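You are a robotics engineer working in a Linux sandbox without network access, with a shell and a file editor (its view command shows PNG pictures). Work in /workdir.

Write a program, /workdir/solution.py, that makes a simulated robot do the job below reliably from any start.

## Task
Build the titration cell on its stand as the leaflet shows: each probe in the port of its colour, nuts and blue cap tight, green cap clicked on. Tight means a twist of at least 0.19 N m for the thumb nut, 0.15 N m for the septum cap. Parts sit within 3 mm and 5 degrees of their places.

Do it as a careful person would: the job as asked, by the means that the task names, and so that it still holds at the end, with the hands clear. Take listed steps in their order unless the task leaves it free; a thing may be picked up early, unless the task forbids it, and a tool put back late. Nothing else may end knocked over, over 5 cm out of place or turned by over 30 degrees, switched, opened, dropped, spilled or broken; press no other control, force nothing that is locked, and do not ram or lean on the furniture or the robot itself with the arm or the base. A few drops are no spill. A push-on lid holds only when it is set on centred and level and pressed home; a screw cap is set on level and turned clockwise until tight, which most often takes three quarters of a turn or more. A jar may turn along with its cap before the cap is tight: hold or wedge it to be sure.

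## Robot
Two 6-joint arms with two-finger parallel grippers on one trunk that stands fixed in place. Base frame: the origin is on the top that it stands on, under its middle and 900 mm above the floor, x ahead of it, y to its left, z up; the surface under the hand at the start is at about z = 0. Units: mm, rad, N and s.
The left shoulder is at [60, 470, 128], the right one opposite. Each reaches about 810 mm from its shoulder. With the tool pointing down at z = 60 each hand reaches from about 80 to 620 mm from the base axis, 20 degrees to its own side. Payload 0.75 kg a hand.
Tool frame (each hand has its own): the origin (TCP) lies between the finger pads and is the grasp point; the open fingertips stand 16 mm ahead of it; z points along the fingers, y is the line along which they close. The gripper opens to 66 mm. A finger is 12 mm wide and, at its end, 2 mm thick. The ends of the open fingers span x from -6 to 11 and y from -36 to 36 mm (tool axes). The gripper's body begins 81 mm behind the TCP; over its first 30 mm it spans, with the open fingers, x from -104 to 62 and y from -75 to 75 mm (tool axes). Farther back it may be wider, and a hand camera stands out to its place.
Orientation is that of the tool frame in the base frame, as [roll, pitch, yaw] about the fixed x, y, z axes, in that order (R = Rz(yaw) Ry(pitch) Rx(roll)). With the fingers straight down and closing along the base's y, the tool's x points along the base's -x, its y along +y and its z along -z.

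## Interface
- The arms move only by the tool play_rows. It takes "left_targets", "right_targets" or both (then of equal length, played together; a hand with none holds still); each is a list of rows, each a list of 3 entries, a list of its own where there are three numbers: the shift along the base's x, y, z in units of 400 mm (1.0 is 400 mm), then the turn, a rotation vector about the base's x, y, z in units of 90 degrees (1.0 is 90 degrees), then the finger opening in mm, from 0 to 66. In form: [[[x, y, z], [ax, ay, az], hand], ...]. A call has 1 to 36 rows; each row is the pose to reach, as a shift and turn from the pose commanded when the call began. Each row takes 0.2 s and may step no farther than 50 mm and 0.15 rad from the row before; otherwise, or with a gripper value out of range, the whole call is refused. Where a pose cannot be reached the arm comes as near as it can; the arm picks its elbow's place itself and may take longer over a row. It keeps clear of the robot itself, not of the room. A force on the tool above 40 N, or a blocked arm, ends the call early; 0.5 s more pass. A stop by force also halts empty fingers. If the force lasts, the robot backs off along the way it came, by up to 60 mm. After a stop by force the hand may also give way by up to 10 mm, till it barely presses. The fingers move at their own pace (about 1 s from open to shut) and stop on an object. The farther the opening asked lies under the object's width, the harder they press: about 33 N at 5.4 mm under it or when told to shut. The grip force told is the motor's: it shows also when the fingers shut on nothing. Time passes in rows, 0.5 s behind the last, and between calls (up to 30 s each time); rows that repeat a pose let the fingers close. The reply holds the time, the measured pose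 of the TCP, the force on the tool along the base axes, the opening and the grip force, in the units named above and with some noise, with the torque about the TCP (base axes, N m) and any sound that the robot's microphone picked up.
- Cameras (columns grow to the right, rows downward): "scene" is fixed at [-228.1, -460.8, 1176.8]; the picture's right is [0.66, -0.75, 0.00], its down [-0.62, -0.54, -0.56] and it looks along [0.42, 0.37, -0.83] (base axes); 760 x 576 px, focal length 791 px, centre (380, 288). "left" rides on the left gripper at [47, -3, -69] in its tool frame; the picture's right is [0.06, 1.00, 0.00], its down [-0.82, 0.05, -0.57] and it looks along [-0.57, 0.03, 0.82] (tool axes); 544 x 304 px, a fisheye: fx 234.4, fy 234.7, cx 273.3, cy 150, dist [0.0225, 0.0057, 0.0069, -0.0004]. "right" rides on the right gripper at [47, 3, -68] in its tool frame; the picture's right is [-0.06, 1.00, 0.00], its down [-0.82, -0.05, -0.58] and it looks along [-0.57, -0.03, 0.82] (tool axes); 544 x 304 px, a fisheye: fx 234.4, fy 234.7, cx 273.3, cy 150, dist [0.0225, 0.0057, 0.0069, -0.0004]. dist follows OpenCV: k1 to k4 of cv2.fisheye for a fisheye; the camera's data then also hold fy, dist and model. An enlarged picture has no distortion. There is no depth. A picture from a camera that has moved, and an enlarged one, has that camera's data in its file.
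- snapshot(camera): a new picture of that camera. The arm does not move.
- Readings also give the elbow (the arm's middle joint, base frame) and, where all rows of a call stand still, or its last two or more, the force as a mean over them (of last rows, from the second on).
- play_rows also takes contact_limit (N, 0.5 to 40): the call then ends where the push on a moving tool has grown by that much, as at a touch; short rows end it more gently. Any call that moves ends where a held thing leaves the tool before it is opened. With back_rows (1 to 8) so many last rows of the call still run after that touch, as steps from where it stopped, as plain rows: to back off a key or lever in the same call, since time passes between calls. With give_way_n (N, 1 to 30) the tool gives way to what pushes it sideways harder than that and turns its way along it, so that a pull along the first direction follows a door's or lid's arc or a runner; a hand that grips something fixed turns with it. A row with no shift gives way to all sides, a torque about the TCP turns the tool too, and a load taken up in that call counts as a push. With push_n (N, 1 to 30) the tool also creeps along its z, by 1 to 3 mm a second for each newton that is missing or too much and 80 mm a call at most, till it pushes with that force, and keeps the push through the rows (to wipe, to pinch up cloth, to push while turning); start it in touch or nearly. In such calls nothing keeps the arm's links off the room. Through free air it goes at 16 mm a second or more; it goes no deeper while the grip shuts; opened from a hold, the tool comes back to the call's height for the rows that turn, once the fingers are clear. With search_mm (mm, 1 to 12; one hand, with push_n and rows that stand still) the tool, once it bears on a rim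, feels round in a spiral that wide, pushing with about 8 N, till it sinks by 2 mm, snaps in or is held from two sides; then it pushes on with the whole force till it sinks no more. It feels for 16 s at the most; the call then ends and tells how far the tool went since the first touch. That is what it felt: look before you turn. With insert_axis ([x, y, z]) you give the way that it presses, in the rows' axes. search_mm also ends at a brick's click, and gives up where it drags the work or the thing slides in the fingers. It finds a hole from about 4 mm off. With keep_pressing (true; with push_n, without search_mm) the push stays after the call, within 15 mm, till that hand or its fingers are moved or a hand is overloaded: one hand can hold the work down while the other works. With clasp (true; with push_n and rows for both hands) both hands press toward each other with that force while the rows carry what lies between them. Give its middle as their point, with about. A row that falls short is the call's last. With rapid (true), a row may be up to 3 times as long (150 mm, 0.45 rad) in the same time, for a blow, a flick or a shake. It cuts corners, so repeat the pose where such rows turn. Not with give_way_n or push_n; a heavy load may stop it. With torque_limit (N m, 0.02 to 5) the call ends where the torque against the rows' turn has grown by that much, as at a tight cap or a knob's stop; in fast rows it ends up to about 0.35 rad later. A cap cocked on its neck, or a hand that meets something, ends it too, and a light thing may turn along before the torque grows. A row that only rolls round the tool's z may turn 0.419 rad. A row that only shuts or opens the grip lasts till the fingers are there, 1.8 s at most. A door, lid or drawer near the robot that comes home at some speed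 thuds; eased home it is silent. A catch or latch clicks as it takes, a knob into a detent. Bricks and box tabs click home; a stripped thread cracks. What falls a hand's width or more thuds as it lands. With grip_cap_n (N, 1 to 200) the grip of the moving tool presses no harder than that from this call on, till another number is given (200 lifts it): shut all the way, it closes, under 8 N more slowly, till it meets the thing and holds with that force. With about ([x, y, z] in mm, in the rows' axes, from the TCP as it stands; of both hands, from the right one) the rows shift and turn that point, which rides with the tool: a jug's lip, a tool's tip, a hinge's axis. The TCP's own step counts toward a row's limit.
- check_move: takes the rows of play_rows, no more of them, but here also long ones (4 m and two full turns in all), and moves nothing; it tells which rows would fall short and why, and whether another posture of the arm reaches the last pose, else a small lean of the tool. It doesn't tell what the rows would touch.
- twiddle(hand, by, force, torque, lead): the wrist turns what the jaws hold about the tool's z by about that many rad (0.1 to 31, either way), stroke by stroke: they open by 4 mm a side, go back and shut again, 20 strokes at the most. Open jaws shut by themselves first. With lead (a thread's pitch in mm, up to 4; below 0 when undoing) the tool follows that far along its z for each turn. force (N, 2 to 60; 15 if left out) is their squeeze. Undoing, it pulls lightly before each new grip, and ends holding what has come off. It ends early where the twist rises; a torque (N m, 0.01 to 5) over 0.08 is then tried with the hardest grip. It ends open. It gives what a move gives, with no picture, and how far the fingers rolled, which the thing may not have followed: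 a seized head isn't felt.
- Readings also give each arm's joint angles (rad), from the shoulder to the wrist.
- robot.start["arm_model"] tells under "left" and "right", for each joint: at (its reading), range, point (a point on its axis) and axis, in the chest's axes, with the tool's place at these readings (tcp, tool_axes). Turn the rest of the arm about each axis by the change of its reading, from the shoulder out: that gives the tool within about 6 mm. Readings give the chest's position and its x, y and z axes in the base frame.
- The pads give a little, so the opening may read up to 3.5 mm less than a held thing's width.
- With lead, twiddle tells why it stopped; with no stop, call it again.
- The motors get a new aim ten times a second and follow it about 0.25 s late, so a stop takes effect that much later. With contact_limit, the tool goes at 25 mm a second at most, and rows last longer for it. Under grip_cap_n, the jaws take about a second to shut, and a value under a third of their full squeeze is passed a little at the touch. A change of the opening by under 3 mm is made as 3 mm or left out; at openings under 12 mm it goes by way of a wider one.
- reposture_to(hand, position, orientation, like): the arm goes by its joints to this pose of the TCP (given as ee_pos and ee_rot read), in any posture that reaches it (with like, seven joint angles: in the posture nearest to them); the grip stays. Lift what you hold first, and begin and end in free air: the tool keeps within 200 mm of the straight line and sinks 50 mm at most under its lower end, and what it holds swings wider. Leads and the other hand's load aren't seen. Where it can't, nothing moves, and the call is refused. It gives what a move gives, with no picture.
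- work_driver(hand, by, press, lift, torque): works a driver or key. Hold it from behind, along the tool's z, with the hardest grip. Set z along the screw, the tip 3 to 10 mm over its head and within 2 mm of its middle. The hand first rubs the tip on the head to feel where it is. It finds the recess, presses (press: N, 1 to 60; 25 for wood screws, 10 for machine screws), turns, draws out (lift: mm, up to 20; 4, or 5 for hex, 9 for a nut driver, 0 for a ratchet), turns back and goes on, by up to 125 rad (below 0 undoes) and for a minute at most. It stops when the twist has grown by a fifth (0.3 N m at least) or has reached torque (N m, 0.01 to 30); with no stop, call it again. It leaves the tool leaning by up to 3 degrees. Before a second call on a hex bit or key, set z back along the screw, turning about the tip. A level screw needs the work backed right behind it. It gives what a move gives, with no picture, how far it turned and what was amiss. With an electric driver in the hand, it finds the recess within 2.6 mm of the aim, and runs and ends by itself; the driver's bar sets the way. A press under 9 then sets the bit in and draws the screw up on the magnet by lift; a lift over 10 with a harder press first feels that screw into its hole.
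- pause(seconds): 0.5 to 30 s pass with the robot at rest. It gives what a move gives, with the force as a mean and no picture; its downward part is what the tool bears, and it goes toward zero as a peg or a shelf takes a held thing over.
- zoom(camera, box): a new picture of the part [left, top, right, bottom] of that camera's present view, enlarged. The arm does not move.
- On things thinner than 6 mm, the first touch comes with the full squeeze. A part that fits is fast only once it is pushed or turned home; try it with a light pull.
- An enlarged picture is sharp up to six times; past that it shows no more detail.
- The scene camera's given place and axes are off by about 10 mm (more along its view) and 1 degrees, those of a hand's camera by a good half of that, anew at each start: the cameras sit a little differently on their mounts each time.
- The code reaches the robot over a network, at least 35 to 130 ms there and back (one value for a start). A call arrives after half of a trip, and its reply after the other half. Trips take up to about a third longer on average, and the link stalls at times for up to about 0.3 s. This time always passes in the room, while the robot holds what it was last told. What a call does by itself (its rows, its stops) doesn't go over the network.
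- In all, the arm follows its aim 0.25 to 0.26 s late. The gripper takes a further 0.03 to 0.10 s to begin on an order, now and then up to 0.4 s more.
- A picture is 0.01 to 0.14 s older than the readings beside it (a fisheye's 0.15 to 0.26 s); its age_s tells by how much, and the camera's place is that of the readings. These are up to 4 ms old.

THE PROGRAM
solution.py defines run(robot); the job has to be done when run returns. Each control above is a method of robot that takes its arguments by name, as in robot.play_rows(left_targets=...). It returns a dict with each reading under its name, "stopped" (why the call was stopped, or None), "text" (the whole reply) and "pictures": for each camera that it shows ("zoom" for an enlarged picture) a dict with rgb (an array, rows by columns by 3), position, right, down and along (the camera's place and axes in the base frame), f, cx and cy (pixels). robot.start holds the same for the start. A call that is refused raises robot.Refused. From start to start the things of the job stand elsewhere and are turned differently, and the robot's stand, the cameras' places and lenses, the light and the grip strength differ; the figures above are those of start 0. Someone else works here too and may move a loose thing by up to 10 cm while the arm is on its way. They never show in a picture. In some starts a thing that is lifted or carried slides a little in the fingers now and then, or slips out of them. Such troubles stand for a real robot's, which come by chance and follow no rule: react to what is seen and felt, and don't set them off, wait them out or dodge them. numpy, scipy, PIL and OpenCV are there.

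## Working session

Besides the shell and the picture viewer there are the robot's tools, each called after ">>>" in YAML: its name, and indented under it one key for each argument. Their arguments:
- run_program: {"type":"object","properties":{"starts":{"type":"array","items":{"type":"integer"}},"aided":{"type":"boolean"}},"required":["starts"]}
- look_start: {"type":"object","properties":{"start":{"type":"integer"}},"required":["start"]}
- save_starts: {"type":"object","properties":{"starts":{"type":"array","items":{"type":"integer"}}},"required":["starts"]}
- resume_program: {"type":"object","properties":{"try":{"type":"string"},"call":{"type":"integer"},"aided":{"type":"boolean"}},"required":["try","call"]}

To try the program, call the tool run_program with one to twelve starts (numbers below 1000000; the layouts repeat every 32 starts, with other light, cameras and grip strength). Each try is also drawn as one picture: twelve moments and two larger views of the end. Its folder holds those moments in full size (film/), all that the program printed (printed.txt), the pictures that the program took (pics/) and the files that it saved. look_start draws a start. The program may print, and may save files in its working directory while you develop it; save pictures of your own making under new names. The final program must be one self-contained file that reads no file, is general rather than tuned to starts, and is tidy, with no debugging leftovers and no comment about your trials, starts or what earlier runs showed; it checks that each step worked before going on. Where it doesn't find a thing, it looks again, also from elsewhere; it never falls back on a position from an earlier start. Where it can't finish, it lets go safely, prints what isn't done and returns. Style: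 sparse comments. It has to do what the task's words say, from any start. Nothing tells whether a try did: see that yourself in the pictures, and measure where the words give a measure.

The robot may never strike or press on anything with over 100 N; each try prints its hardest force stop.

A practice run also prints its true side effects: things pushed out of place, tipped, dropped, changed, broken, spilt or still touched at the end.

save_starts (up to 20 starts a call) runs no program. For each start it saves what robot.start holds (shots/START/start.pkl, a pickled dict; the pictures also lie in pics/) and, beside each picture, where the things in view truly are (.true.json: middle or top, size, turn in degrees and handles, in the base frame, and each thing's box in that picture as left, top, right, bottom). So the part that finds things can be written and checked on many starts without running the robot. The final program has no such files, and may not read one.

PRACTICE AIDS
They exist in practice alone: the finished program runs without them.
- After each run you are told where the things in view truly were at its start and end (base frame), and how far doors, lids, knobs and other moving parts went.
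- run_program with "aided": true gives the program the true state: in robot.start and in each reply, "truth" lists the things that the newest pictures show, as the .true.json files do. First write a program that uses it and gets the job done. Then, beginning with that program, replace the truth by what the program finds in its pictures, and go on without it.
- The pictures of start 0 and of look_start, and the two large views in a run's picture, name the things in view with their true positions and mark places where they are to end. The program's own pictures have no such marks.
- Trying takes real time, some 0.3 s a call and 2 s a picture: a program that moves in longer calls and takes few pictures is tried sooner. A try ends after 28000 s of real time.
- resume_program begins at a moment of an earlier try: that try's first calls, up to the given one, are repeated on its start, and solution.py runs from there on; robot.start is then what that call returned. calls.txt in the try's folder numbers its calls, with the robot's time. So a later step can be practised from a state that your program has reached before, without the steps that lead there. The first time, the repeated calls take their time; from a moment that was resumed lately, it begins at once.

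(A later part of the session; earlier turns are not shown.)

```bash
cd /workdir; cat src/45_plan.py
```

```text
# ---------------------------------------------------------------- planning

Stance = namedtuple("Stance", "cost index above")
Plan = namedtuple("Plan", "cost side hold slope grip")
Drag = namedtuple("Drag", "cost rod shift swept blocking")
Thread = namedtuple("Thread", "pitch turns torque")
TILTS = 0, 12, 24, 33, 40, 45
STEEP = TILTS + (52, 58, 64)


@dataclass(frozen=True)
class Hold:
    """How a part is pinched: its width there, the height of the fingertips and their offsets from its axis,
    the hand's angles to choose from (degrees), and the share of the usual margins that is kept.
    A tilted hand reaches less deep over a high rim, as the wall curves into its way."""
    width: float
    tips: float
    wall: float = 0.0
    rim: float = 0.0
    back: float = 0.0
    pad: float = 2.0
    spare: float = 22.0
    release: float = 8.0
    lift: float = 70.0
    step: int = 15
    tilts: tuple = TILTS
    leans: tuple = (0,)
    skews: tuple = (0,)
    care: float = 1.0

    @property
    def opening(self):
        return self.width + self.spare

    def grips(self, tilt=0, lean=0, skew=0, wall=1):
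        """Poses of the tool in the part's frame, all round the part."""
        tilt, lean = tilt * DEG, lean * DEG
        tips, ahead = max(self.tips, self.rim - 22 / np.tan(tilt + .2)), 7 * np.sin(tilt) * (self.rim > 0) - self.back
        height = tips + 8 * np.cos(tilt) + (9.5 - self.pad) * np.sin(tilt) + abs(lean) * self.width / 2
        slope = rot(EZ * skew * DEG) @ rot(EX * lean) @ rot(-EY * tilt) @ DOWN @ pose((-self.pad, 0, 8 - TIP))
        return [rot(EZ * yaw * DEG) @ pose((ahead, wall * self.wall, height)) @ slope
                for yaw in range(0, 360, self.step)]

    def ways(self):
        """How far the hand slopes, with its grips, the most upright first."""
        ways = product(self.tilts, self.leans, self.skews, (1, -1) if self.wall else (1,))
        return sorted(((way[0] + 2 * abs(way[1]) + abs(way[2]) / 2, self.grips(*way)) for way in ways),
                      key=lambda way: way[0])

    def finer(self):
        return replace(self, tilts=tuple(range(self.tilts[0], self.tilts[-1] + 1, 4)), care=.4,
                       spare=self.spare if self.wall else min(self.spare, 12), step=self.step if self.back else 10)

    def cramped(self, shape):
        """For a part that only has to be got out of a corner."""
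        return replace(self.finer(), tilts=(*range(0, 48, 6), 48, 51, 54, 57), lift=45,
                       skews=(0, -18, 18) if self.back else (0,),
                       leans=tuple(range(-24, 25, 8)) if shape.width < 45 else (0,))


HOLDS = {
    "centring ring": Hold(8.2, 7.5, wall=34.7, spare=16),
    "glass": Hold(3, 58, wall=45.7, rim=81.3, spare=18, lift=60),
    "cross": Hold(10, 3, back=16, pad=3.5, spare=14, step=90),
    "seal ring": Hold(11, 3, wall=44.5, spare=16),
    "head": Hold(21, PLATE + 2.5),
    "nut": Hold(26.4, 3.5, pad=0, spare=18),
    "septum": Hold(19.4, 7),
    "blue cap": Hold(31.3, 4, pad=0, spare=18),
    "drain tube": Hold(14, 88, spare=12, lift=82, tilts=STEEP),
    "dosing tip": Hold(14, 88, spare=12, lift=82, tilts=STEEP),
    "electrode": Hold(16, 88, spare=12, lift=82, tilts=STEEP),
    "drying tube": Hold(24.2, 50, spare=12, lift=50, tilts=STEEP),
    "green cap": Hold(24.8, 3, spare=18),
}
# The fingers reach the bottom of the glass only nearly shut, and with the hand turned to pass between the rods.
INTO_GLASS = Hold(10, 4.5, back=-14, pad=3.5, spare=12, release=4, lift=120, step=90, tilts=(13,))
# The fingers open farther than the tube can lean, so that the cap cannot stay on one of them.
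ONTO_TUBE = replace(HOLDS["green cap"], release=30)
TURNING_LIFT = 36.0
ROD = Hold(6, 54, back=-8, spare=26, lift=60, tilts=STEEP)
BAR = Hold(39.4, 62, spare=18, lift=75, step=180, tilts=(0, 12, 24, 33))
LONGEST_PULL = 125.0
# The stand, pulled by a rod, turns like a trailer whose hitch has a length between these.
HITCHES = 110, 400


def with_margin(points, reach=0.0):
    """Adds to each point the room it needs, which grows with its distance from the fingertips."""
    return np.c_[points, .05 * np.minimum(norm(points, axis=1) + reach, 300)]


@cache
def hand_points(opening):
    fingers = finger_shapes(0).surface(6)
    fingers = fingers[fingers[:, 2] < TIP - 5]
    return [with_margin(fingers + np.sign(fingers[:, 1:2]) * EY * opening / 2), with_margin(HAND.surface(11))]


def supposed(thing, moved):
    if moved.get(thing) is not None:
        return moved[thing]
    return supposed(thing.parent, moved) @ thing.local if isinstance(thing.parent, Thing) else thing.T


def backed(T, by, slant):
    """A tool pose drawn back: straight up, or along the fingers."""
    return T @ pose(-EZ * by) if slant else pose(EZ * by) @ T


class Room:
    """What an arm has to keep clear of, with some things moved or (None) taken away."""
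    FOREARM_POINTS = with_margin(FOREARM.surface(22), 300)

    def __init__(self, world, side, moved={}, more=()):
        bodies = [*world.fixtures(), *more]
        bodies += [(t.shape, supposed(t, moved)) for t in world.things if t.known and moved.get(t, 0) is not None]
        self.side, self.limb = side, world.limbs[side]
        self.solids = [(solid, inv(T)) for shape, T in bodies for solid in shape.solids]
        corners = [carry(T, solid.corners) for shape, T in bodies for solid in shape.solids]
        self.low, self.high = np.array([c.min(0) for c in corners]), np.array([c.max(0) for c in corners])

    def gap(self, points, margins, most, floor=True):
        margins = np.broadcast_to(margins, len(points))
        least = min((points[:, 2] - margins).min(), most) if floor else most
        low, high = self.low - most - margins.max(), self.high + most + margins.max()
        for i in np.flatnonzero(((low < points.max(0)) & (high > points.min(0))).all(1)):
            near = ((points > low[i]) & (points < high[i])).all(1)
            if near.any():
                solid, back = self.solids[i]
                least = min(least, (solid.distance(carry(back, points[near])) - margins[near]).min())
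        return least

    def arm_gap(self, q, opening, load=None, most=18.0, care=1.0):
        frames = chain(self.side, q)
        clouds = [(frames[-1], points) for points in hand_points(round(opening))]
        clouds += [(frames[2], self.FOREARM_POINTS)] + ([] if load is None else [(frames[-1], load)])
        return min(self.gap(carry(T, points[:, :3]), points[:, 3] * care, most) for T, points in clouds)

    def stance(self, tools, opening, column, care=1.0, slant=False):
        """The cost, index and upper joint angles of the best tool pose to come down to, or None."""
        options, best = [], None
        for i, T in enumerate(tools):
            ends = (solve_joints(self.side, backed(T, height, slant)) for height in (column, 0))
            ends = list(takewhile(lambda q: self.limb.allows(q, SPARE * max(care, 0)), ends))
            if len(ends) == 2 and abs(ends[0] - ends[1]).max() < 1:
                stretched = 200 * max(0, .78 - ends[0][2]) ** 2
                options.append((12 * abs(ends[1][3]) + ends[1][5] ** 2 / 2 + stretched, i, ends))
        for cost, i, (high, low) in sorted(options, key=lambda option: option[:2]):
            if best and cost >= best.cost:
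                break
            gap = 7.0
            for share in np.linspace(0, 1, int(column / 30) + 2):
                if gap > 1:
                    q = follow(self.side, low + (high - low) * share, backed(tools[i], column * share, slant))
                    gap = self.arm_gap(q, opening, most=gap, care=care)
            cost += (7 - gap) ** 2 / 2
            if gap > 1 and not (best and cost >= best.cost):
                best = Stance(cost, i, high)
        return best

    def some_stance(self, tools, opening, column, slant=False):
        """A stance for a move that was planned before, if need be with less margin than then."""
        for care in (1, .4, -.3):
            stance = self.stance(tools, opening, column, care, slant)
            if stance:
                return stance
        raise Trouble("there is no room for the hand")

    def route(self, start, goal, opening, load=None):
        """Waypoints from start to goal, by way of raised postures where the straight way is not free."""
        nodes = [start, *raised(self.side, start), *raised(self.side, goal), goal]
        half, last = len(nodes) // 2, len(nodes) - 1

        @cache
        def free(a, b, margin, care):
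            ends = [self.arm_gap(q, opening, load, care=care) for q in (start, goal)]
            shares = np.linspace(0, 1, int(joint_travel(nodes[a], nodes[b]) / min(22, 6 + margin)) + 2)[1:]
            for share in sorted(shares, key=lambda share: share * 7.3 % 1):
                q = nodes[a] + (nodes[b] - nodes[a]) * share
                needed = min(margin, *(gap - 2 + joint_travel(q, end) * margin / 160
                                       for gap, end in zip(ends, (start, goal))))
                if not self.limb.allows(q, -.01) or self.arm_gap(q, opening, load, needed + 1, care) < needed:
                    return False
            return True

        ways = [list(dict.fromkeys((0, a, b, last))) for a in range(half) for b in range(half, last + 1)]
        ways.sort(key=lambda way: sum(joint_travel(nodes[a], nodes[b]) + 40 for a, b in zip(way, way[1:])))
        for margins, way in product(((16, 1), (8, 1), (2, 1), (2, .3)), ways):
            if all(free(*leg, *margins) for leg in sorted(zip(way, way[1:]), key=lambda leg: leg[0] < half <= leg[1])):
                return [nodes[i] for i in way[1:]]
        raise Trouble("there is no free way for the arm")


def raised(side, q):
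    """Postures with the wrist higher and, as needed or by choice, nearer, or with the hand swung up."""
    x, y, z = chain(side, q)[4, :3, 3] - shoulder(side)
    for rise, share, swung in ((50, 1, 0), (110, 1, 0), (180, 1, 0), (270, 1, 0), (60, .75, 0), (180, .7, 0),
                               (300, .6, 0), (60, 1, .2), (150, 1, .3)):
        height = min(z + rise, 500)
        radius = np.clip(np.hypot(x, y) * share, 220, np.sqrt(592 ** 2 - height ** 2))
        change = posture(side, radius, 0, height + 128 - LINKS[5, 2])[1:3] - q[1:3]
        up = q + np.r_[0, change, 0, 0, 0]
        if abs(q[3]) < .6:
            up[4] = np.clip(q[4] - change.sum() - swung, .3, 2)
        yield up
    for slant in (False, True):
        yield follow(side, q, backed(chain(side, q)[-1], 90, slant))


class Seat:
    """Where a part of a kind is let go. It comes down from column above that, may first touch at mouth, has entered
    at inside, is pressed with push, may stand high by slack while it is held, and has some play sideways."""

    def __init__(self, kind, parent, nominal, mouth=0.0, column=0.0, inside=None, push=6.0, slack=4.0, play=.7,
                 thread=None, glass=None):
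        self.kind, self.parent, self.nominal, self.thread, self.glass = kind, parent, nominal, thread, glass
        self.mouth, self.column, self.inside = mouth, max(column, mouth + 28), inside or mouth - min(mouth, 7) / 2
        self.push, self.slack, self.play = push, slack, play
        self.sunk, self.keyed, self.snaps = (kind == name and parent is not GROUND
                                             for name in ("cross", "head", "green cap"))
        self.hold = INTO_GLASS if self.sunk else ONTO_TUBE if self.snaps else HOLDS[kind]

    def local(self, height=0.0):
        """The pose on the parent. A part enters the glass on its axis and ends halfway to that of the stand."""
        share = 1 if height > self.mouth > 0 else .5
        aside = self.glass.local[:3, 3] * (share, share, 0) if self.glass else 0
        return pose(aside + EZ * height) @ self.nominal

    @property
    def T(self):
        return self.parent.T @ self.local()

    def turns(self, grip):
        """The turns about the seat's axis that a part in this grip may be given."""
        if self.sunk:
            return [rot(EZ * (np.arctan2(-y, -x) - yaw_of(grip))) for x, y in RODS]
        return [rot(EZ * yaw * DEG) for yaw in range(0, 360, 360 if self.keyed else 15)]

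    def offset(self, thing):
        """A part's tilt, its distance from the seat's axis (or both axes) and its height above the seat."""
        T, axes = inv(self.T) @ thing.T, [self.glass, self.parent] if self.glass else [self]
        return angle_between(T[:3, 2], EZ), max(norm((inv(axis.T) @ thing.T)[:2, 3]) for axis in axes), T[2, 3]

    def guides(self, thing):
        tilt, aside, height = self.offset(thing)
        return self.mouth and tilt < 10 * DEG and aside < 4 and height < self.inside

    def has(self, thing):
        if not thing.fitted or self.thread:
            return thing.fitted and self.guides(thing)
        if self.snaps:
            return thing.snapped
        tilt, aside, height = self.offset(thing)
        return tilt < 4.5 * DEG and aside < 2.5 - .3 * self.sunk and height + tilt * thing.shape.width / 4 < 2.8


def seats(world):
    """The parts' seats, in the leaflet's order."""
    stand, glass, head = world["stand"], world["glass"], world["head"]

    def on(kind, parent, z, at=(0, 0), **more):
        return Seat(kind, parent, pose((*at, z)), **more)

    return [on("centring ring", stand, DECK + 1, mouth=6, column=130),
            on("glass", stand, DECK + 1, mouth=17, column=130, inside=4, play=1.5),
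            on("cross", stand, DECK + 5, column=120, push=0, play=1.7, glass=glass),
            on("seal ring", stand, HEAD_HEIGHT - 13, mouth=8, column=55, inside=2, push=0, play=1.2, glass=glass),
            on("head", stand, HEAD_HEIGHT - 1, mouth=29, push=8),
            *[on("nut", stand, ROD_TOP - 8, rod, mouth=8, slack=5, thread=Thread(1, 5.55, .3)) for rod in RODS],
            on("septum", head, 25.5, mouth=7, push=16),
            on("blue cap", head, 27, mouth=13, slack=8, thread=Thread(3, 1.4, .26)),
            *[on(kind, head, PLATE - depth, PORTS[kind], mouth=depth, push=8) for kind, depth in
              (("drain tube", 66), ("dosing tip", 66), ("electrode", 66), ("drying tube", 13))],
            on("green cap", world["drying tube"], 71, mouth=9, push=24)]


def room_for(world, side, thing, parent, moved={}):
    """The room without a part that is taken from parent or set on it. See INTO_GLASS for the cross."""
    gone = [thing] + [world["glass"], parent] * (thing.kind == "cross" and parent is not GROUND)
    return Room(world, side, {**moved, **dict.fromkeys(gone)})


def plan_picks(world, thing, start, hold, keyed=False, moved={}):
    """Yields ways to take a thing at start, the most upright first; if keyed, one for each turn about it."""
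    rooms = {side: Room(world, side, {**moved, thing: None}) for side in SIDES if reach(side, start[:3, 3]) < 830}
    for (slope, grips), side in product(hold.ways(), rooms):
        for choice in [[grip] for grip in grips] if keyed else [grips]:
            stance = rooms[side].stance([start @ grip for grip in choice], hold.opening, hold.lift, hold.care)
            if stance:
                yield Plan(slope + stance.cost, side, hold, slope, choice[stance.index])


def plan_place(world, thing, picks, seat, failed=(), moved={}):
    """The best of the picks with which the thing can be set on the seat, or None."""
    rooms, best = {side: room_for(world, side, thing, seat.parent, moved) for side in SIDES}, None
    for plan in picks:
        if best and plan.slope >= best.cost:
            break
        failures = sum((other.side, other.slope, other.hold) == (plan.side, plan.slope, plan.hold) for other in failed)
        stance = failures < 3 and rooms[plan.side].stance(
            [seat.T @ turn @ plan.grip for turn in seat.turns(plan.grip)],
            plan.hold.width + plan.hold.release, seat.column, plan.hold.care if seat.parent is not GROUND else 1)
        if stance and not (best and best.cost <= plan.cost + stance.cost + 14 * failures):
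            best = plan._replace(cost=plan.cost + stance.cost + 14 * failures)
    return best


def plan_transfer(world, thing, start, seat, hold, failed=(), moved={}):
    """The best plan by which one arm takes the thing from start to its seat, or None."""
    return plan_place(world, thing, plan_picks(world, thing, start, hold, seat.keyed, moved), seat, failed, moved)


def plan_turn(world, thing):
    """The arm that can spin its upright hand round a nut or a cap."""
    hold, plans = HOLDS[thing.kind], []
    grips = hold.grips()
    for care, (side, limb) in product((1, .3), world.limbs.items()):
        room = Room(world, side, {thing: None})
        stance = room.stance([thing.T @ grip for grip in grips], hold.opening, TURNING_LIFT, care)
        if stance:
            q = solve_joints(side, thing.T @ grips[stance.index])
            spun = [np.r_[q[:5], roll] for roll in np.linspace(-2.7, 2.7, 12)]
            if all(room.arm_gap(angles, hold.opening, care=care) > 0 for angles in spun):
                cost = stance.cost + joint_travel(limb.angles, q) / 100 - 100 * care
                plans.append(Plan(cost, side, replace(hold, lift=TURNING_LIFT), 0, grips[stance.index]))
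    if not plans:
        raise Trouble(f"no arm has room to turn the {thing.kind}")
    return min(plans, key=lambda plan: plan.cost)


def slot_seat(world, kind, slot):
    return Seat(kind, world["rack"], slot, RACK_TOP - slot[2, 3], HOLDS[kind].lift)


def plan_probe(world, seat, failed=(), moved={}):
    thing = world[seat.kind]
    for hold in (seat.hold, seat.hold.finer()):
        plan = plan_transfer(world, thing, thing.T, seat, hold, failed, moved)
        if plan:
            return plan._replace(cost=plan.cost + 100 * (hold.care < 1))


def plan_order(world, waiting):
    """The order of the seats in which the probes least hinder each other."""
    @cache
    def best(left):
        moved, orders = {world[seat.kind]: seat.T for seat in waiting if seat not in left}, []
        for seat in left:
            plan, rest = plan_probe(world, seat, (), moved), best(tuple(other for other in left if other is not seat))
            orders.append((norm([plan.cost if plan else 999, rest[0]], 6), [seat] + rest[1]))
        return min(orders, key=lambda order: order[0], default=(0, []))

    return best(tuple(waiting))[1]


def free_spots(world, thing, avoid):
    """Places on the table or the mat where the thing has room, with how much."""
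    spots = np.array([(x, y, 9.0) for x in range(20, 680, 16) for y in range(-640, 641, 16)])
    spots = spots[np.minimum(reach("left", spots), reach("right", spots)) < 600]
    bodies = world.fixtures() + [(t.shape, t.T) for t in world.things if t.known and t is not thing] + avoid
    gaps = np.min([solid.distance(carry(inv(T), spots + EZ * z)) for shape, T in bodies for solid in shape.solids
                   for z in (0, 55) if solid.high[2] > 5], axis=0) - thing.shape.width / 2
    for spot, gap in zip(spots[gaps > 15], gaps[gaps > 15]):
        height = world.ground_at(thing, spot)[0]
        if height != 2:
            yield np.array([*spot[:2], height]), gap


def plan_relay(world, thing, goal, onward=lambda T: True, avoid=[], failed=()):
    """A stop on the table, from which the thing can go onward to the goal, and the plan to get there; or None."""
    def strain(place, gap):
        there = min(max(reach(side, place), reach(side, thing.middle), 570) for side in sides)
        further = min(max(reach(side, place), 520) + max(reach(side, goal), 480) for side in SIDES)
        return there + 2 * further - 2 * min(gap, 70) + .05 * norm(place - thing.middle)

    for hold in (HOLDS[thing.kind], HOLDS[thing.kind].cramped(thing.shape)):
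        picks = sorted(plan_picks(world, thing, thing.T, hold), key=lambda plan: plan.cost)
        sides, tried = {plan.side for plan in picks}, []
        picks = sorted((plan for side in sides for plan in [p for p in picks if p.side == side][:8]),
                       key=lambda plan: plan.slope)
        for place, _ in sorted(free_spots(world, thing, avoid) if picks else [], key=lambda spot: strain(*spot)):
            if len(tried) < 70 and all(norm(place - other) > 30 for other in tried):
                tried.append(place)
                stop = Seat(thing.kind, GROUND, pose(place, EZ * yaw_of(thing.T)), column=hold.lift, push=0)
                plan = plan_place(world, thing, picks, stop, failed)
                if plan and onward(stop.T):
                    return stop, plan


def plan_move(world, thing, seat, failed=()):
    """The seat itself or a stop on the way to it, and the plan to take the thing there; or None."""
    if thing.kind in SLOTS:
        plan = plan_probe(world, seat, failed)
        return plan and (seat, plan)
    for hold in (seat.hold, seat.hold.finer()):
        plan = plan_transfer(world, thing, thing.T, seat, hold, failed)
        move = (seat, plan) if plan else plan_relay(
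            world, thing, seat.T[:3, 3], lambda T: plan_transfer(world, thing, T, seat, hold), failed=failed)
        if move:
            return move
    return plan_relay(world, thing, seat.T[:3, 3], failed=failed)


def upright_room(world, place):
    """By how many mm the better arm can reach past a place with its hand upright above the cell."""
    rooms = []
    for side, limb in world.limbs.items():
        x, y, _ = place - shoulder(side)
        radius, waist = np.hypot(x, y), (np.arctan2(y, x) - limb.errors[0]) * SIDES[side]
        rooms.append(min(524 - radius, radius - 230, (waist - LOWEST[0] - SPARE[0]) * radius))
    return max(rooms)


def site_room(world, T):
    return min(upright_room(world, place) for place in carry(T, np.c_[RODS + [(0, 0)], np.zeros(4)]))


def trail(T, rod, shift, hitch, share=1.0):
    """The stand's pose when one rod has been pulled by shift; the rest swings in behind it, as a trailer does."""
    ahead = swing(T[:3, :3] @ rod * (1, 1, 0), shift)[2]
    turn = ahead - 2 * np.arctan(np.tan(ahead / 2) * np.exp(-norm(shift) * share / hitch))
    return pose(carry(T, rod) + shift * share, EZ * turn) @ rot(log(T)[:3]) @ pose(-rod)


def pulled(side, foot, shift):
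    """The frame of a rod's foot after a pull, turned along with the arm."""
    before = (foot[:3, 3] - shoulder(side)) * (1, 1, 0)
    return pose(foot[:3, 3] + shift, swing(before, before + shift))


def plan_pull(world, rod, shift, moved={}):
    """How to pull a rod by shift, or else by a part of it: that part and the plan, in the frame of the rod's foot."""
    stand = world["stand"]
    foot, shift = pose(carry(stand.T, rod)), shift / np.ceil(norm(shift) / LONGEST_PULL)
    parts = [shift] + [shift * share for share in (.6, .35) if share * norm(shift) > 40]
    for care, part in product((1, .4), parts):
        ends, plans = [trail(stand.T, rod, part, hitch) for hitch in HITCHES], []
        for side in SIDES:
            rooms = [Room(world, side, {**moved, stand: T}) for T in (stand.T, *ends)]
            end, space = pulled(side, foot, part), (ROD.opening, ROD.lift, care, True)
            for tilt in ROD.tilts:
                grips = [grip for grip in ROD.grips(tilt) if world.limbs[side].allows(solve_joints(side, foot @ grip))
                         and all(room.stance([end @ grip], *space) for room in rooms[1:])]
                stance = rooms[0].stance([foot @ grip for grip in grips], *space)
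                if stance:
                    plans.append(Plan(tilt + stance.cost, side, ROD, tilt, grips[stance.index]))
                    break
        if plans:
            return part, min(plans, key=lambda plan: plan.cost)


def pick_cost(world, thing, moved={}):
    holds = HOLDS[thing.kind], HOLDS[thing.kind].cramped(thing.shape)
    return next((plan.cost + 40 * (hold.care < 1) for hold in holds
                 for plan in plan_picks(world, thing, thing.T, hold, moved=moved)), 999)


class Sweep:
    """Tells what the stand or the rack would run into on its way over the table."""

    def __init__(self, world, thing):
        self.foot = thing.shape.solids[0]
        self.parts = [t for t in world.things if t.known and t.parent is GROUND and t.kind in HOLDS]
        self.fixed = Room(world, "left", dict.fromkeys(self.parts + world.group(thing)))
        outline = self.foot.surface(14) * (1, 1, 0)
        self.outline = outline[(abs(outline) > self.foot.high - 10).any(1) & (abs(outline).max(1) > 70)] + EZ * 2
        self.start, self.at_first = thing.T[:3, 3], self.gap(thing.T)

    def gap(self, T):
        return self.fixed.gap(carry(T, self.outline), 0, 15, floor=False)

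    def is_free(self, poses):
        return all(self.gap(T) >= min(12, self.at_first - 3 + norm(T[:3, 3] - self.start) / 15) for T in poses)

    def blocking(self, poses):
        """The parts in the way; the first pose is the final one, round which they need room to be picked."""
        return [t for t in self.parts if min(self.foot.distance(carry(inv(T) @ t.T, t.shape.corners) * (1, 1, 0)).min()
                                             - 14 * (k < 2) for k, T in enumerate(poses)) < 8]


def lean(side, places, z):
    """About how far (degrees) a hand has to lean outward to get to places at the height z."""
    tilts, (x, y, _) = np.arange(0, 91, 3) * DEG, (places - shoulder(side)).T
    limits = 200 * np.sin(tilts) + np.sqrt(590 ** 2 - (z - 128 + 200 * np.cos(tilts)) ** 2)
    beyond = np.maximum(0, LOWEST[0] + SPARE[0] - np.arctan2(y, x) * SIDES[side]) * np.hypot(x, y)
    return np.interp(np.hypot(x, y), np.maximum.accumulate(limits), tilts / DEG) + beyond / 4


def rack_shifts(world, kinds):
    """Shifts of the rack, and a function of the stand's pose that tells how hard the probes are to bring
    from each of them."""
    rack, walls = world["rack"], Room(world, "left", dict.fromkeys(world.things))
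    shifts = np.array([(x, y, 0.0) for x in range(-160, 161, 16) for y in range(-288, 289, 16)])
    outline = carry(rack.T, Sweep(world, rack).outline)
    shifts = shifts[[not shift.any() or walls.gap(outline + shift, 0, 15, floor=False) > 12 for shift in shifts]]
    leans = np.array([[lean(side, world[kind].middle + shifts, 200) for kind in kinds] for side in SIDES])
    effort = 6 * shifts.any(1) + .02 * norm(shifts, axis=1)

    def costs(T):
        ports = carry(T, [(*PORTS[kind], 0) for kind in kinds])
        worst = np.maximum(leans, [lean(side, ports, 270)[:, None] for side in SIDES]).min(0).max(0)
        apart = norm(np.maximum(abs(carry(inv(rack.T), T[:3, 3] - shifts)[:, :2]) - (125, 110), 0), axis=1)
        return np.maximum(worst, 40) + effort + np.maximum(0, 120 - apart) * shifts.any(1) / 2

    return shifts, costs


def plan_drag(world):
    """Where to pull the stand so that an upright hand reaches its threads, and the probes get there; or None."""
    def strain(T):
        room = site_room(world, T)
        return 999 if room < 4 else probe_costs(T).min() + 1.5 * max(0, 24 - room)

    stand, probe_costs = world["stand"], rack_shifts(world, SLOTS)[1]
    sweep, options, best = Sweep(world, stand), [], None
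    for at, x, y in product(RODS, range(-420, 201, 15), range(-300, 301, 15)):
        rod, shift = np.array([*at, 0]), np.array([x, y, 0.0])
        if norm(shift) > 25 and angle_between(stand.T[:3, :3] @ rod, shift) < 80 * DEG:
            cost = max(strain(trail(stand.T, rod, shift, hitch)) for hitch in HITCHES) + .04 * norm(shift)
            options.append((cost, rod, shift))
    for cost, rod, shift in sorted(options, key=lambda option: option[0]):
        if cost > (best.cost if best else 300):
            break
        shares = np.linspace(1, 0, int(norm(shift) / 20) + 1, endpoint=False)
        swept = [trail(stand.T, rod, shift, hitch, share) for share in shares for hitch in HITCHES]
        if sweep.is_free(swept):
            blocking = sweep.blocking(swept)
            cost += 4 * len(blocking)
            if (not best or cost < best.cost) and plan_pull(world, rod, shift, dict.fromkeys(blocking)):
                best = Drag(cost, rod, shift, swept, blocking)
    if best:
        after = {stand: best.swept[0], **dict.fromkeys(best.blocking)}
        best.blocking.extend(t for t in sweep.parts if t not in after
                             and pick_cost(world, t, after) > max(pick_cost(world, t) + 8, 36))
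    return best


def plan_bar(world, goal, moved={}):
    """How to hold the rack by its bar so as to slide it to goal, or None."""
    rack = world["rack"]
    for care, tilt, side in product((1, .4), BAR.tilts, SIDES):
        here, there = Room(world, side, moved), Room(world, side, {**moved, rack: goal})
        for x in (0, -50, 50, -94, 94):
            grips = [pose((x, 80, 0)) @ grip for grip in BAR.grips(tilt)]
            grips = [grip for grip in grips if there.stance([goal @ grip], BAR.opening, BAR.lift, care)]
            stance = here.stance([rack.T @ grip for grip in grips], BAR.opening, BAR.lift, care)
            if stance:
                return Plan(tilt + stance.cost, side, BAR, tilt, grips[stance.index])


def plan_slide(world, kinds):
    """Where to slide the rack so that these probes are clearly easier to bring to the stand; or None."""
    rack = world["rack"]
    shifts, costs = rack_shifts(world, kinds)
    sweep, costs = Sweep(world, rack), costs(world["stand"].T)
    present = costs[~shifts.any(1)][0]
    for i in takewhile(lambda i: present > 50 and costs[i] < present, np.argsort(costs)):
        shares = np.linspace(1, 0, int(norm(shifts[i]) / 20) + 1, endpoint=False)
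        swept = [pose(shifts[i] * share) @ rack.T for share in shares]
        if sweep.is_free(swept) and plan_bar(world, swept[0], dict.fromkeys(sweep.blocking(swept))):
            return Drag(costs[i], None, shifts[i], swept, sweep.blocking(swept))
```

```bash
cd /workdir; cat src/40_arm.py; cat dev/sm.sh; cat dev/s3.py
```

```text
# ---------------------------------------------------------------- moving an arm

class Stopped(Trouble):
    """The robot ended a move early."""


def along(start, miss, share):
    return pose(start[:3, 3] + miss[3:] * share, miss[:3] * share) @ rot(log(start)[:3])


class Arm:
    """Moves a limb. Its joints are soft and stick, so each is led by its slack in the way it goes."""
    SLACK = np.array([2.2, 3, 7, 1.7, 3.2, 1.6]) / 1000
    SLACK_PER_LOAD = np.array([0, 1.35, 0, 0, 0, 0]) / 1000
    SAG = np.array([0, -2.8, -2, 0, -5, 0]) / 1000
    STIFFNESS = np.array([43, 300, 250, 10, 40, 10])

    def __init__(self, robot, limb):
        self.robot, self.limb, self.side = robot, limb, limb.side
        self.opening, self.held, self.held_width, self.exit = 66.0, None, 0.0, None
        self.take(robot.start)
        self.rebase()

    def take(self, reply):
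        side = self.side
        turn = Rotation.from_euler("xyz", reply[side + "_ee_rot"]).as_rotvec()
        q = np.array(reply[side + "_joint angles"])[[0, 1, 3, 4, 5, 6]] * SIGNS[side]
        self.limb.read(follow(side, q, pose(reply[side + "_ee_pos"], turn)))
        self.limb.age()
        self.limb.width, self.reply = reply[side + "_width"], reply

    def lead(self, q, way=0.0):
        load = gravity_load(chain(self.side, q))
        return q + self.SAG * load + way * (self.SLACK + self.SLACK_PER_LOAD * abs(load))

    def rebase(self):
        """Guesses the commanded pose, from which rows count; the next moves correct the guess."""
        self.aim, self.doubt = chain(self.side, self.lead(self.limb.q))[-1], 20.0

    def play(self, aims, **limits):
        """Commands joint angles, one set per row, or more rows where the steps are too long.
        Returns whether all rows were within reach."""
        poses = [self.aim]
        for T in (chain(self.side, q)[-1] for q in aims):
            start, miss = poses[-1], pose_miss(poses[-1], T)
            count = int(max(norm(miss[:3]) / .125, norm(miss[3:]) / 48)) + 1
            poses += [along(start, miss, (k + 1) / count) for k in range(count)]
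        reached = True
        while len(poses) > 1:
            steps = (pose_miss(self.aim, T) for T in poses[1:37])
            steps = list(takewhile(lambda step: norm(step[:3]) < 1.8, steps))
            poses = poses[len(steps):]
            reached &= self.send(steps, **limits)
            if self.reply["stopped"]:
                raise Stopped(self.reply["stopped"])
        return reached

    def send(self, steps, **limits):
        """Plays turns and shifts from the commanded pose. Returns whether they ran to their end."""
        rows = [[(step[3:] / 400).tolist(), (step[:3] / (np.pi / 2)).tolist(), float(self.opening)] for step in steps]
        try:
            self.take(self.robot.play_rows(**{self.side + "_targets": rows}, **limits))
        except self.robot.Refused as refusal:
            raise Trouble(f"a move was refused: {refusal}") from refusal
        self.aim = along(self.aim, steps[-1], 1)
        ended = self.reply["stopped"] or "out of reach" in self.reply["text"] or "push_n" in limits
        if ended:
            self.rebase()
        if self.held and "snap" in self.reply.get("heard", ""):
            self.held.snapped = True
        if self.held and (self.limb.width < .5 * self.held_width or "left the tool" in self.reply["text"]):
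            thing, self.held, thing.known = self.held, None, False
            thing.attach(GROUND)
            raise Trouble(f"the {thing.kind} has slipped out of the fingers")
        return not ended

    def move(self, path, force=np.zeros(3), touch=False, **limits):
        """Goes through true joint angles, one set per row, and brings a force to bear over the first rows."""
        start = anchor = self.limb.q
        aims, zone = [], .0012
        for row, q in enumerate(map(self.limb.as_read, path), 1):
            anchor, frames = np.clip(anchor, q - zone, q + zone), chain(self.side, q)
            strain = force @ joint_twists(frames, frames[-1, :3, 3])[3:] / 1000 / self.STIFFNESS
            aims.append(self.lead(q, (q - anchor) / zone) + strain * min(1, row / (norm(force) // 4 + 1)))
        reached = self.play(aims + aims[-1:] * (3 if abs(q - start)[3] > .02 else 1), **limits)
        if reached and not (force.any() or touch):
            self.doubt += .06 + min(joint_travel(start, q) / 400, 1)
            gain = self.doubt / (self.doubt + 1)
            late = np.where(abs(q - anchor) > .9 * zone, q - self.limb.q, 0).clip(-.08, .08)
            miss = pose_miss(chain(self.side, q)[-1], chain(self.side, q - late)[-1])
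            self.aim, self.doubt = along(self.aim, miss, gain), gain

    def go(self, *waypoints):
        """Moves by the joints, easing off at each waypoint."""
        path = [self.limb.angles]
        for q in waypoints:
            shares = np.linspace(0, np.pi, int(joint_travel(path[-1], q) / 32) + 3)[1:]
            path += list(path[-1] + np.outer((1 - np.cos(shares)) / 2, q - path[-1]))
        self.move(path[1:])
        if joint_travel(self.limb.angles, path[-1]) > 70:
            raise Stopped("the arm fell short")

    def steer(self, part, *goals, any_yaw=True, step=10.0, **more):
        """Brings part, a pose in the tool frame, to each goal in a straight line."""
        part, path = self.limb.tool.local @ part, [self.limb.angles]
        for goal in goals:
            start = chain(self.side, path[-1])[-1] @ part
            miss = pose_miss(start, goal)
            if any_yaw:
                miss[:3] = swing(start[:3, 2], goal[:3, 2])
            count = int(max(norm(miss[3:]) / step, norm(miss[:3]) / .05)) + 2
            for share in np.sin(np.arange(1, count + 1) / count * np.pi / 2):
                path.append(follow(self.side, path[-1], along(start, miss, share), part, any_yaw))
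        self.move(path[1:], **more)

    def shift(self, by, **more):
        self.steer(np.eye(4), pose(by) @ self.limb.tool.T, any_yaw=False, **more)

    def exit_along_fingers(self, length):
        self.exit = -self.limb.tool.T[:3, 2], carry(self.limb.tool.T, -EZ * length)

    def withdraw(self):
        """Leaves a narrow place, slowly at first, in the direction and as far as the point noted for that."""
        if self.exit:
            (way, point), T = self.exit, self.limb.tool.T
            lengths = np.unique(np.clip(way @ (point - T[:3, 3]), 0, (4, 12, 300)))
            self.steer(np.eye(4), *(pose(way * length) @ T for length in lengths), any_yaw=False, step=14)
            self.exit = None

    def set_opening(self, opening):
        self.opening = opening
        self.send(np.zeros((1, 6)))

    def pinch(self, hold):
        """Shuts the fingers and tells whether they hold something of the right width; else they open again."""
        self.set_opening(0)
        if max(hold.width - 4.5, 1) < self.limb.width < hold.width + 4:
            return True
        self.set_opening(hold.opening)
        return False

    def relax(self):
        self.play([self.lead(self.limb.q)] * 2)

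    def press(self, start, newtons):
        """Presses straight down from the joint angles start."""
        with suppress(Stopped):
            q = follow(self.side, start, pose(-EZ) @ chain(self.side, start)[-1])
            self.move([q] * int(newtons // 4 + 2), -EZ * newtons)

    def haul(self, goal, forces, lift):
        """Slowly draws a load to a pose of the tool, harder while it lags, and lifts it with so many newtons."""
        start, path = self.limb.tool.T, [self.limb.angles]
        miss = pose_miss(start, goal)
        for share in np.linspace(0, 1, int(norm(miss[3:]) / 4) + 2):
            path.append(follow(self.side, path[-1], along(start, miss, share), self.limb.tool.local))
        way = unit(miss[3:])
        for newtons in forces:
            self.move(path, way * newtons + EZ * lift)
            if pose_miss(self.limb.tool.T, goal)[3:] @ way < 8:
                return
            path = path[-1:] * 6

    def feel_for_hole(self, newtons):
        self.send(np.zeros((2, 6)), push_n=newtons, search_mm=5, insert_axis=[0, 0, -1])

    def roll(self, by, pace, shift=np.zeros(3), **limits):
        """Shifts the hand and then turns the wrist."""
        shares = np.linspace(0, 1, int(abs(by) / pace) + 2)[0 if shift.any() else 1:]
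        return self.send([np.r_[self.aim[:3, 2] * by * share, shift] for share in shares], **limits)

    def screw(self, hold, thread, angle, easy):
        """Turns what stands between the open fingers clockwise, stroke by stroke, by angle or till it is tight.
        Over the angle easy it is sure to run freely. Returns how far it went and whether it is tight."""
        went, tight, first, lead = 0.0, False, self.limb.T[:3, 3], -EZ * thread.pitch / (2 * np.pi)
        self.relax()
        while went < angle - .2 and not tight:
            drift = self.limb.T[:3, 3] - (first + lead * went)
            self.roll(max(-2.7, min(self.limb.q[5], 2.6 - (angle - went))) - self.limb.q[5], .4, -drift / 2)
            if not self.pinch(hold):
                raise Trouble("the fingers found nothing to turn")
            start, end = self.limb.q[5], min(2.6, self.limb.q[5] + angle - went)
            while self.limb.q[5] < end - .15 and not tight:
                free = min(easy - went + start, end) - self.limb.q[5]
                by, pace = (free, .38) if free > .8 else (min(end - self.limb.q[5], 2.7), .08)
                if not self.roll(by, pace, lead * by, torque_limit=.15):
                    tight = self.tighten(thread.torque)
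            went += self.limb.q[5] - start
            self.set_opening(hold.width + 9)
        return went, tight

    def tighten(self, torque):
        """Turns on in small steps while the twist is building up. Returns whether it has reached torque,
        or stays near it where the pads slide."""
        twists, start = [], self.limb.T[:3, 3]
        while self.limb.q[5] < 2.85 and len(twists) < 30:
            self.roll(.1 if twists[1:] and twists[-1] < torque - .07 else .05, .03)
            twists.append(self.reply[self.side + "_moment"][2])
            if any(len(twists) >= count and np.mean(twists[-count:]) > share * torque
                   for count, share in ((1, 1.3), (2, 1), (4, .88), (8, .82))):
                return True
            if norm(self.limb.T[:3, 3] - start) > 4:
                raise Trouble("the fingers creep off what they turn")
            if len(twists) > 2 and max(twists[-2:]) < .09:
                break
        return False
#!/bin/bash
# usage: sm.sh RUN...   short summary
for r in "$@"; do echo "== $r: $(tr '\n' ' ' < /workdir/runs/$r/printed.txt | cut -c1-300)"; grep -E 'DRAG|trouble|SKIP|FIND|RECOVER|FEEL|entered|seated|ended|turned|heard|PICK|Error' /workdir/runs/$r/log.txt | python3 -c "
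import sys,re
out=[];last=''
for l in sys.stdin:
    l=re.sub(r'\s+',' ',l).strip(); n,l=l.split(' ',1)
    if l==last: continue
    last=l
    if l.startswith('PICK'): m=re.match(r'PICK (.*) (l|r)\w+ slope (\S+)',l); out.append('\n %s %s %s%s'%(n,m[1],m[2],m[3]))
    elif l.startswith('entered'): out.append('e%.0f'%float(l.split()[1]))
    elif l.startswith('seated'): out.append('s%.1f'%float(l.split()[1]))
    elif l.startswith('ended'):
        f=re.findall(r'\((\w)\w+, (\w)\w+\)',l); v=[float(x) for x in l[l.rindex('[')+1:-1].split()]
        out.append('<%s t%.1f a%.1f z%.1f>'%(''.join('+' if a=='T' else '-' if b=='T' else '.' for a,b in f),(v[0]**2+v[1]**2)**.5,(v[3]**2+v[4]**2)**.5,v[5]))
    elif 'heard' in l: out.append('HEARD:'+l.split('heard: ')[1][:12])
    elif l.startswith('turned'): out.append('T'+l[7:13])
    else: out.append('[%s %s]'%(n,l[:90]))
print(' '.join(out).replace(' \n',';').replace('\n',';'))
"; done
from sv import *
run=sys.argv[1]; kinds=sys.argv[2].split(',')
ims=[]
def patch(ns):
    W=ns['World']; old=W.discover; tr=W.track; W.find_leaflet_=W.find_leaflet
    def show(self,th,tag):
        m=self.match(th,self.looks(th) or th.shape,self.blockers(th))
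        if m.count>=12 and hasattr(m,'fits'):
            uv=m.picture.project(m.T,m.points,m.normals)[0]; c=(uv.min(0)+uv.max(0))/2; h=np.ptp(uv,axis=0).max()*1.5+10; k=100/h; o=c-h
            img=cv2.warpAffine(np.ascontiguousarray(ns['D'].rgb[...,::-1]),np.array([[k,0,-k*o[0]],[0,k,-k*o[1]]]),(200,200),flags=cv2.INTER_CUBIC)
            for u,f in zip((uv-o)*k,m.fits): cv2.circle(img,tuple(int(x) for x in np.round(u*16)),6,(0,255,0) if f>.5 else (255,0,255),-1,cv2.LINE_AA,4)
            cv2.putText(img,'%d %s %s %.2f'%(ns['D'].n,tag,th.middle[:2].round().astype(int),m.score),(2,12),0,.38,(0,0,255),1); ims.append(img)
    def d(self,th,*a):
        r=old(self,th,*a)
        if r and th.kind in kinds: print(ns['D'].n,'found',th.kind,th.middle.round(),ns['tru'](th)); show(self,th,'F')
        return r
    def t(self,th):
        m=tr(self,th)
        if th.kind in kinds and m.count>=12 and 'est-true' in ns['tru'](th) and abs(np.array(ns['tru'](th).split('est-true')[1].strip(' []').split(),float)).max()>40:
            print(ns['D'].n,'track',th.kind,th.middle.round(),round(float(m.score),2),round(float(m.shown),2),m.seen,th.credit); show(self,th,'T')
        return m
    W.discover=d; W.track=t
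print(report(*survey(run,patch)))
while len(ims)%8: ims.append(ims[0]*0)
cv2.imwrite('/workdir/tmp/%s.png'%sys.argv[3],np.vstack([np.hstack(ims[i:i+8]) for i in range(0,len(ims),8)]))
```

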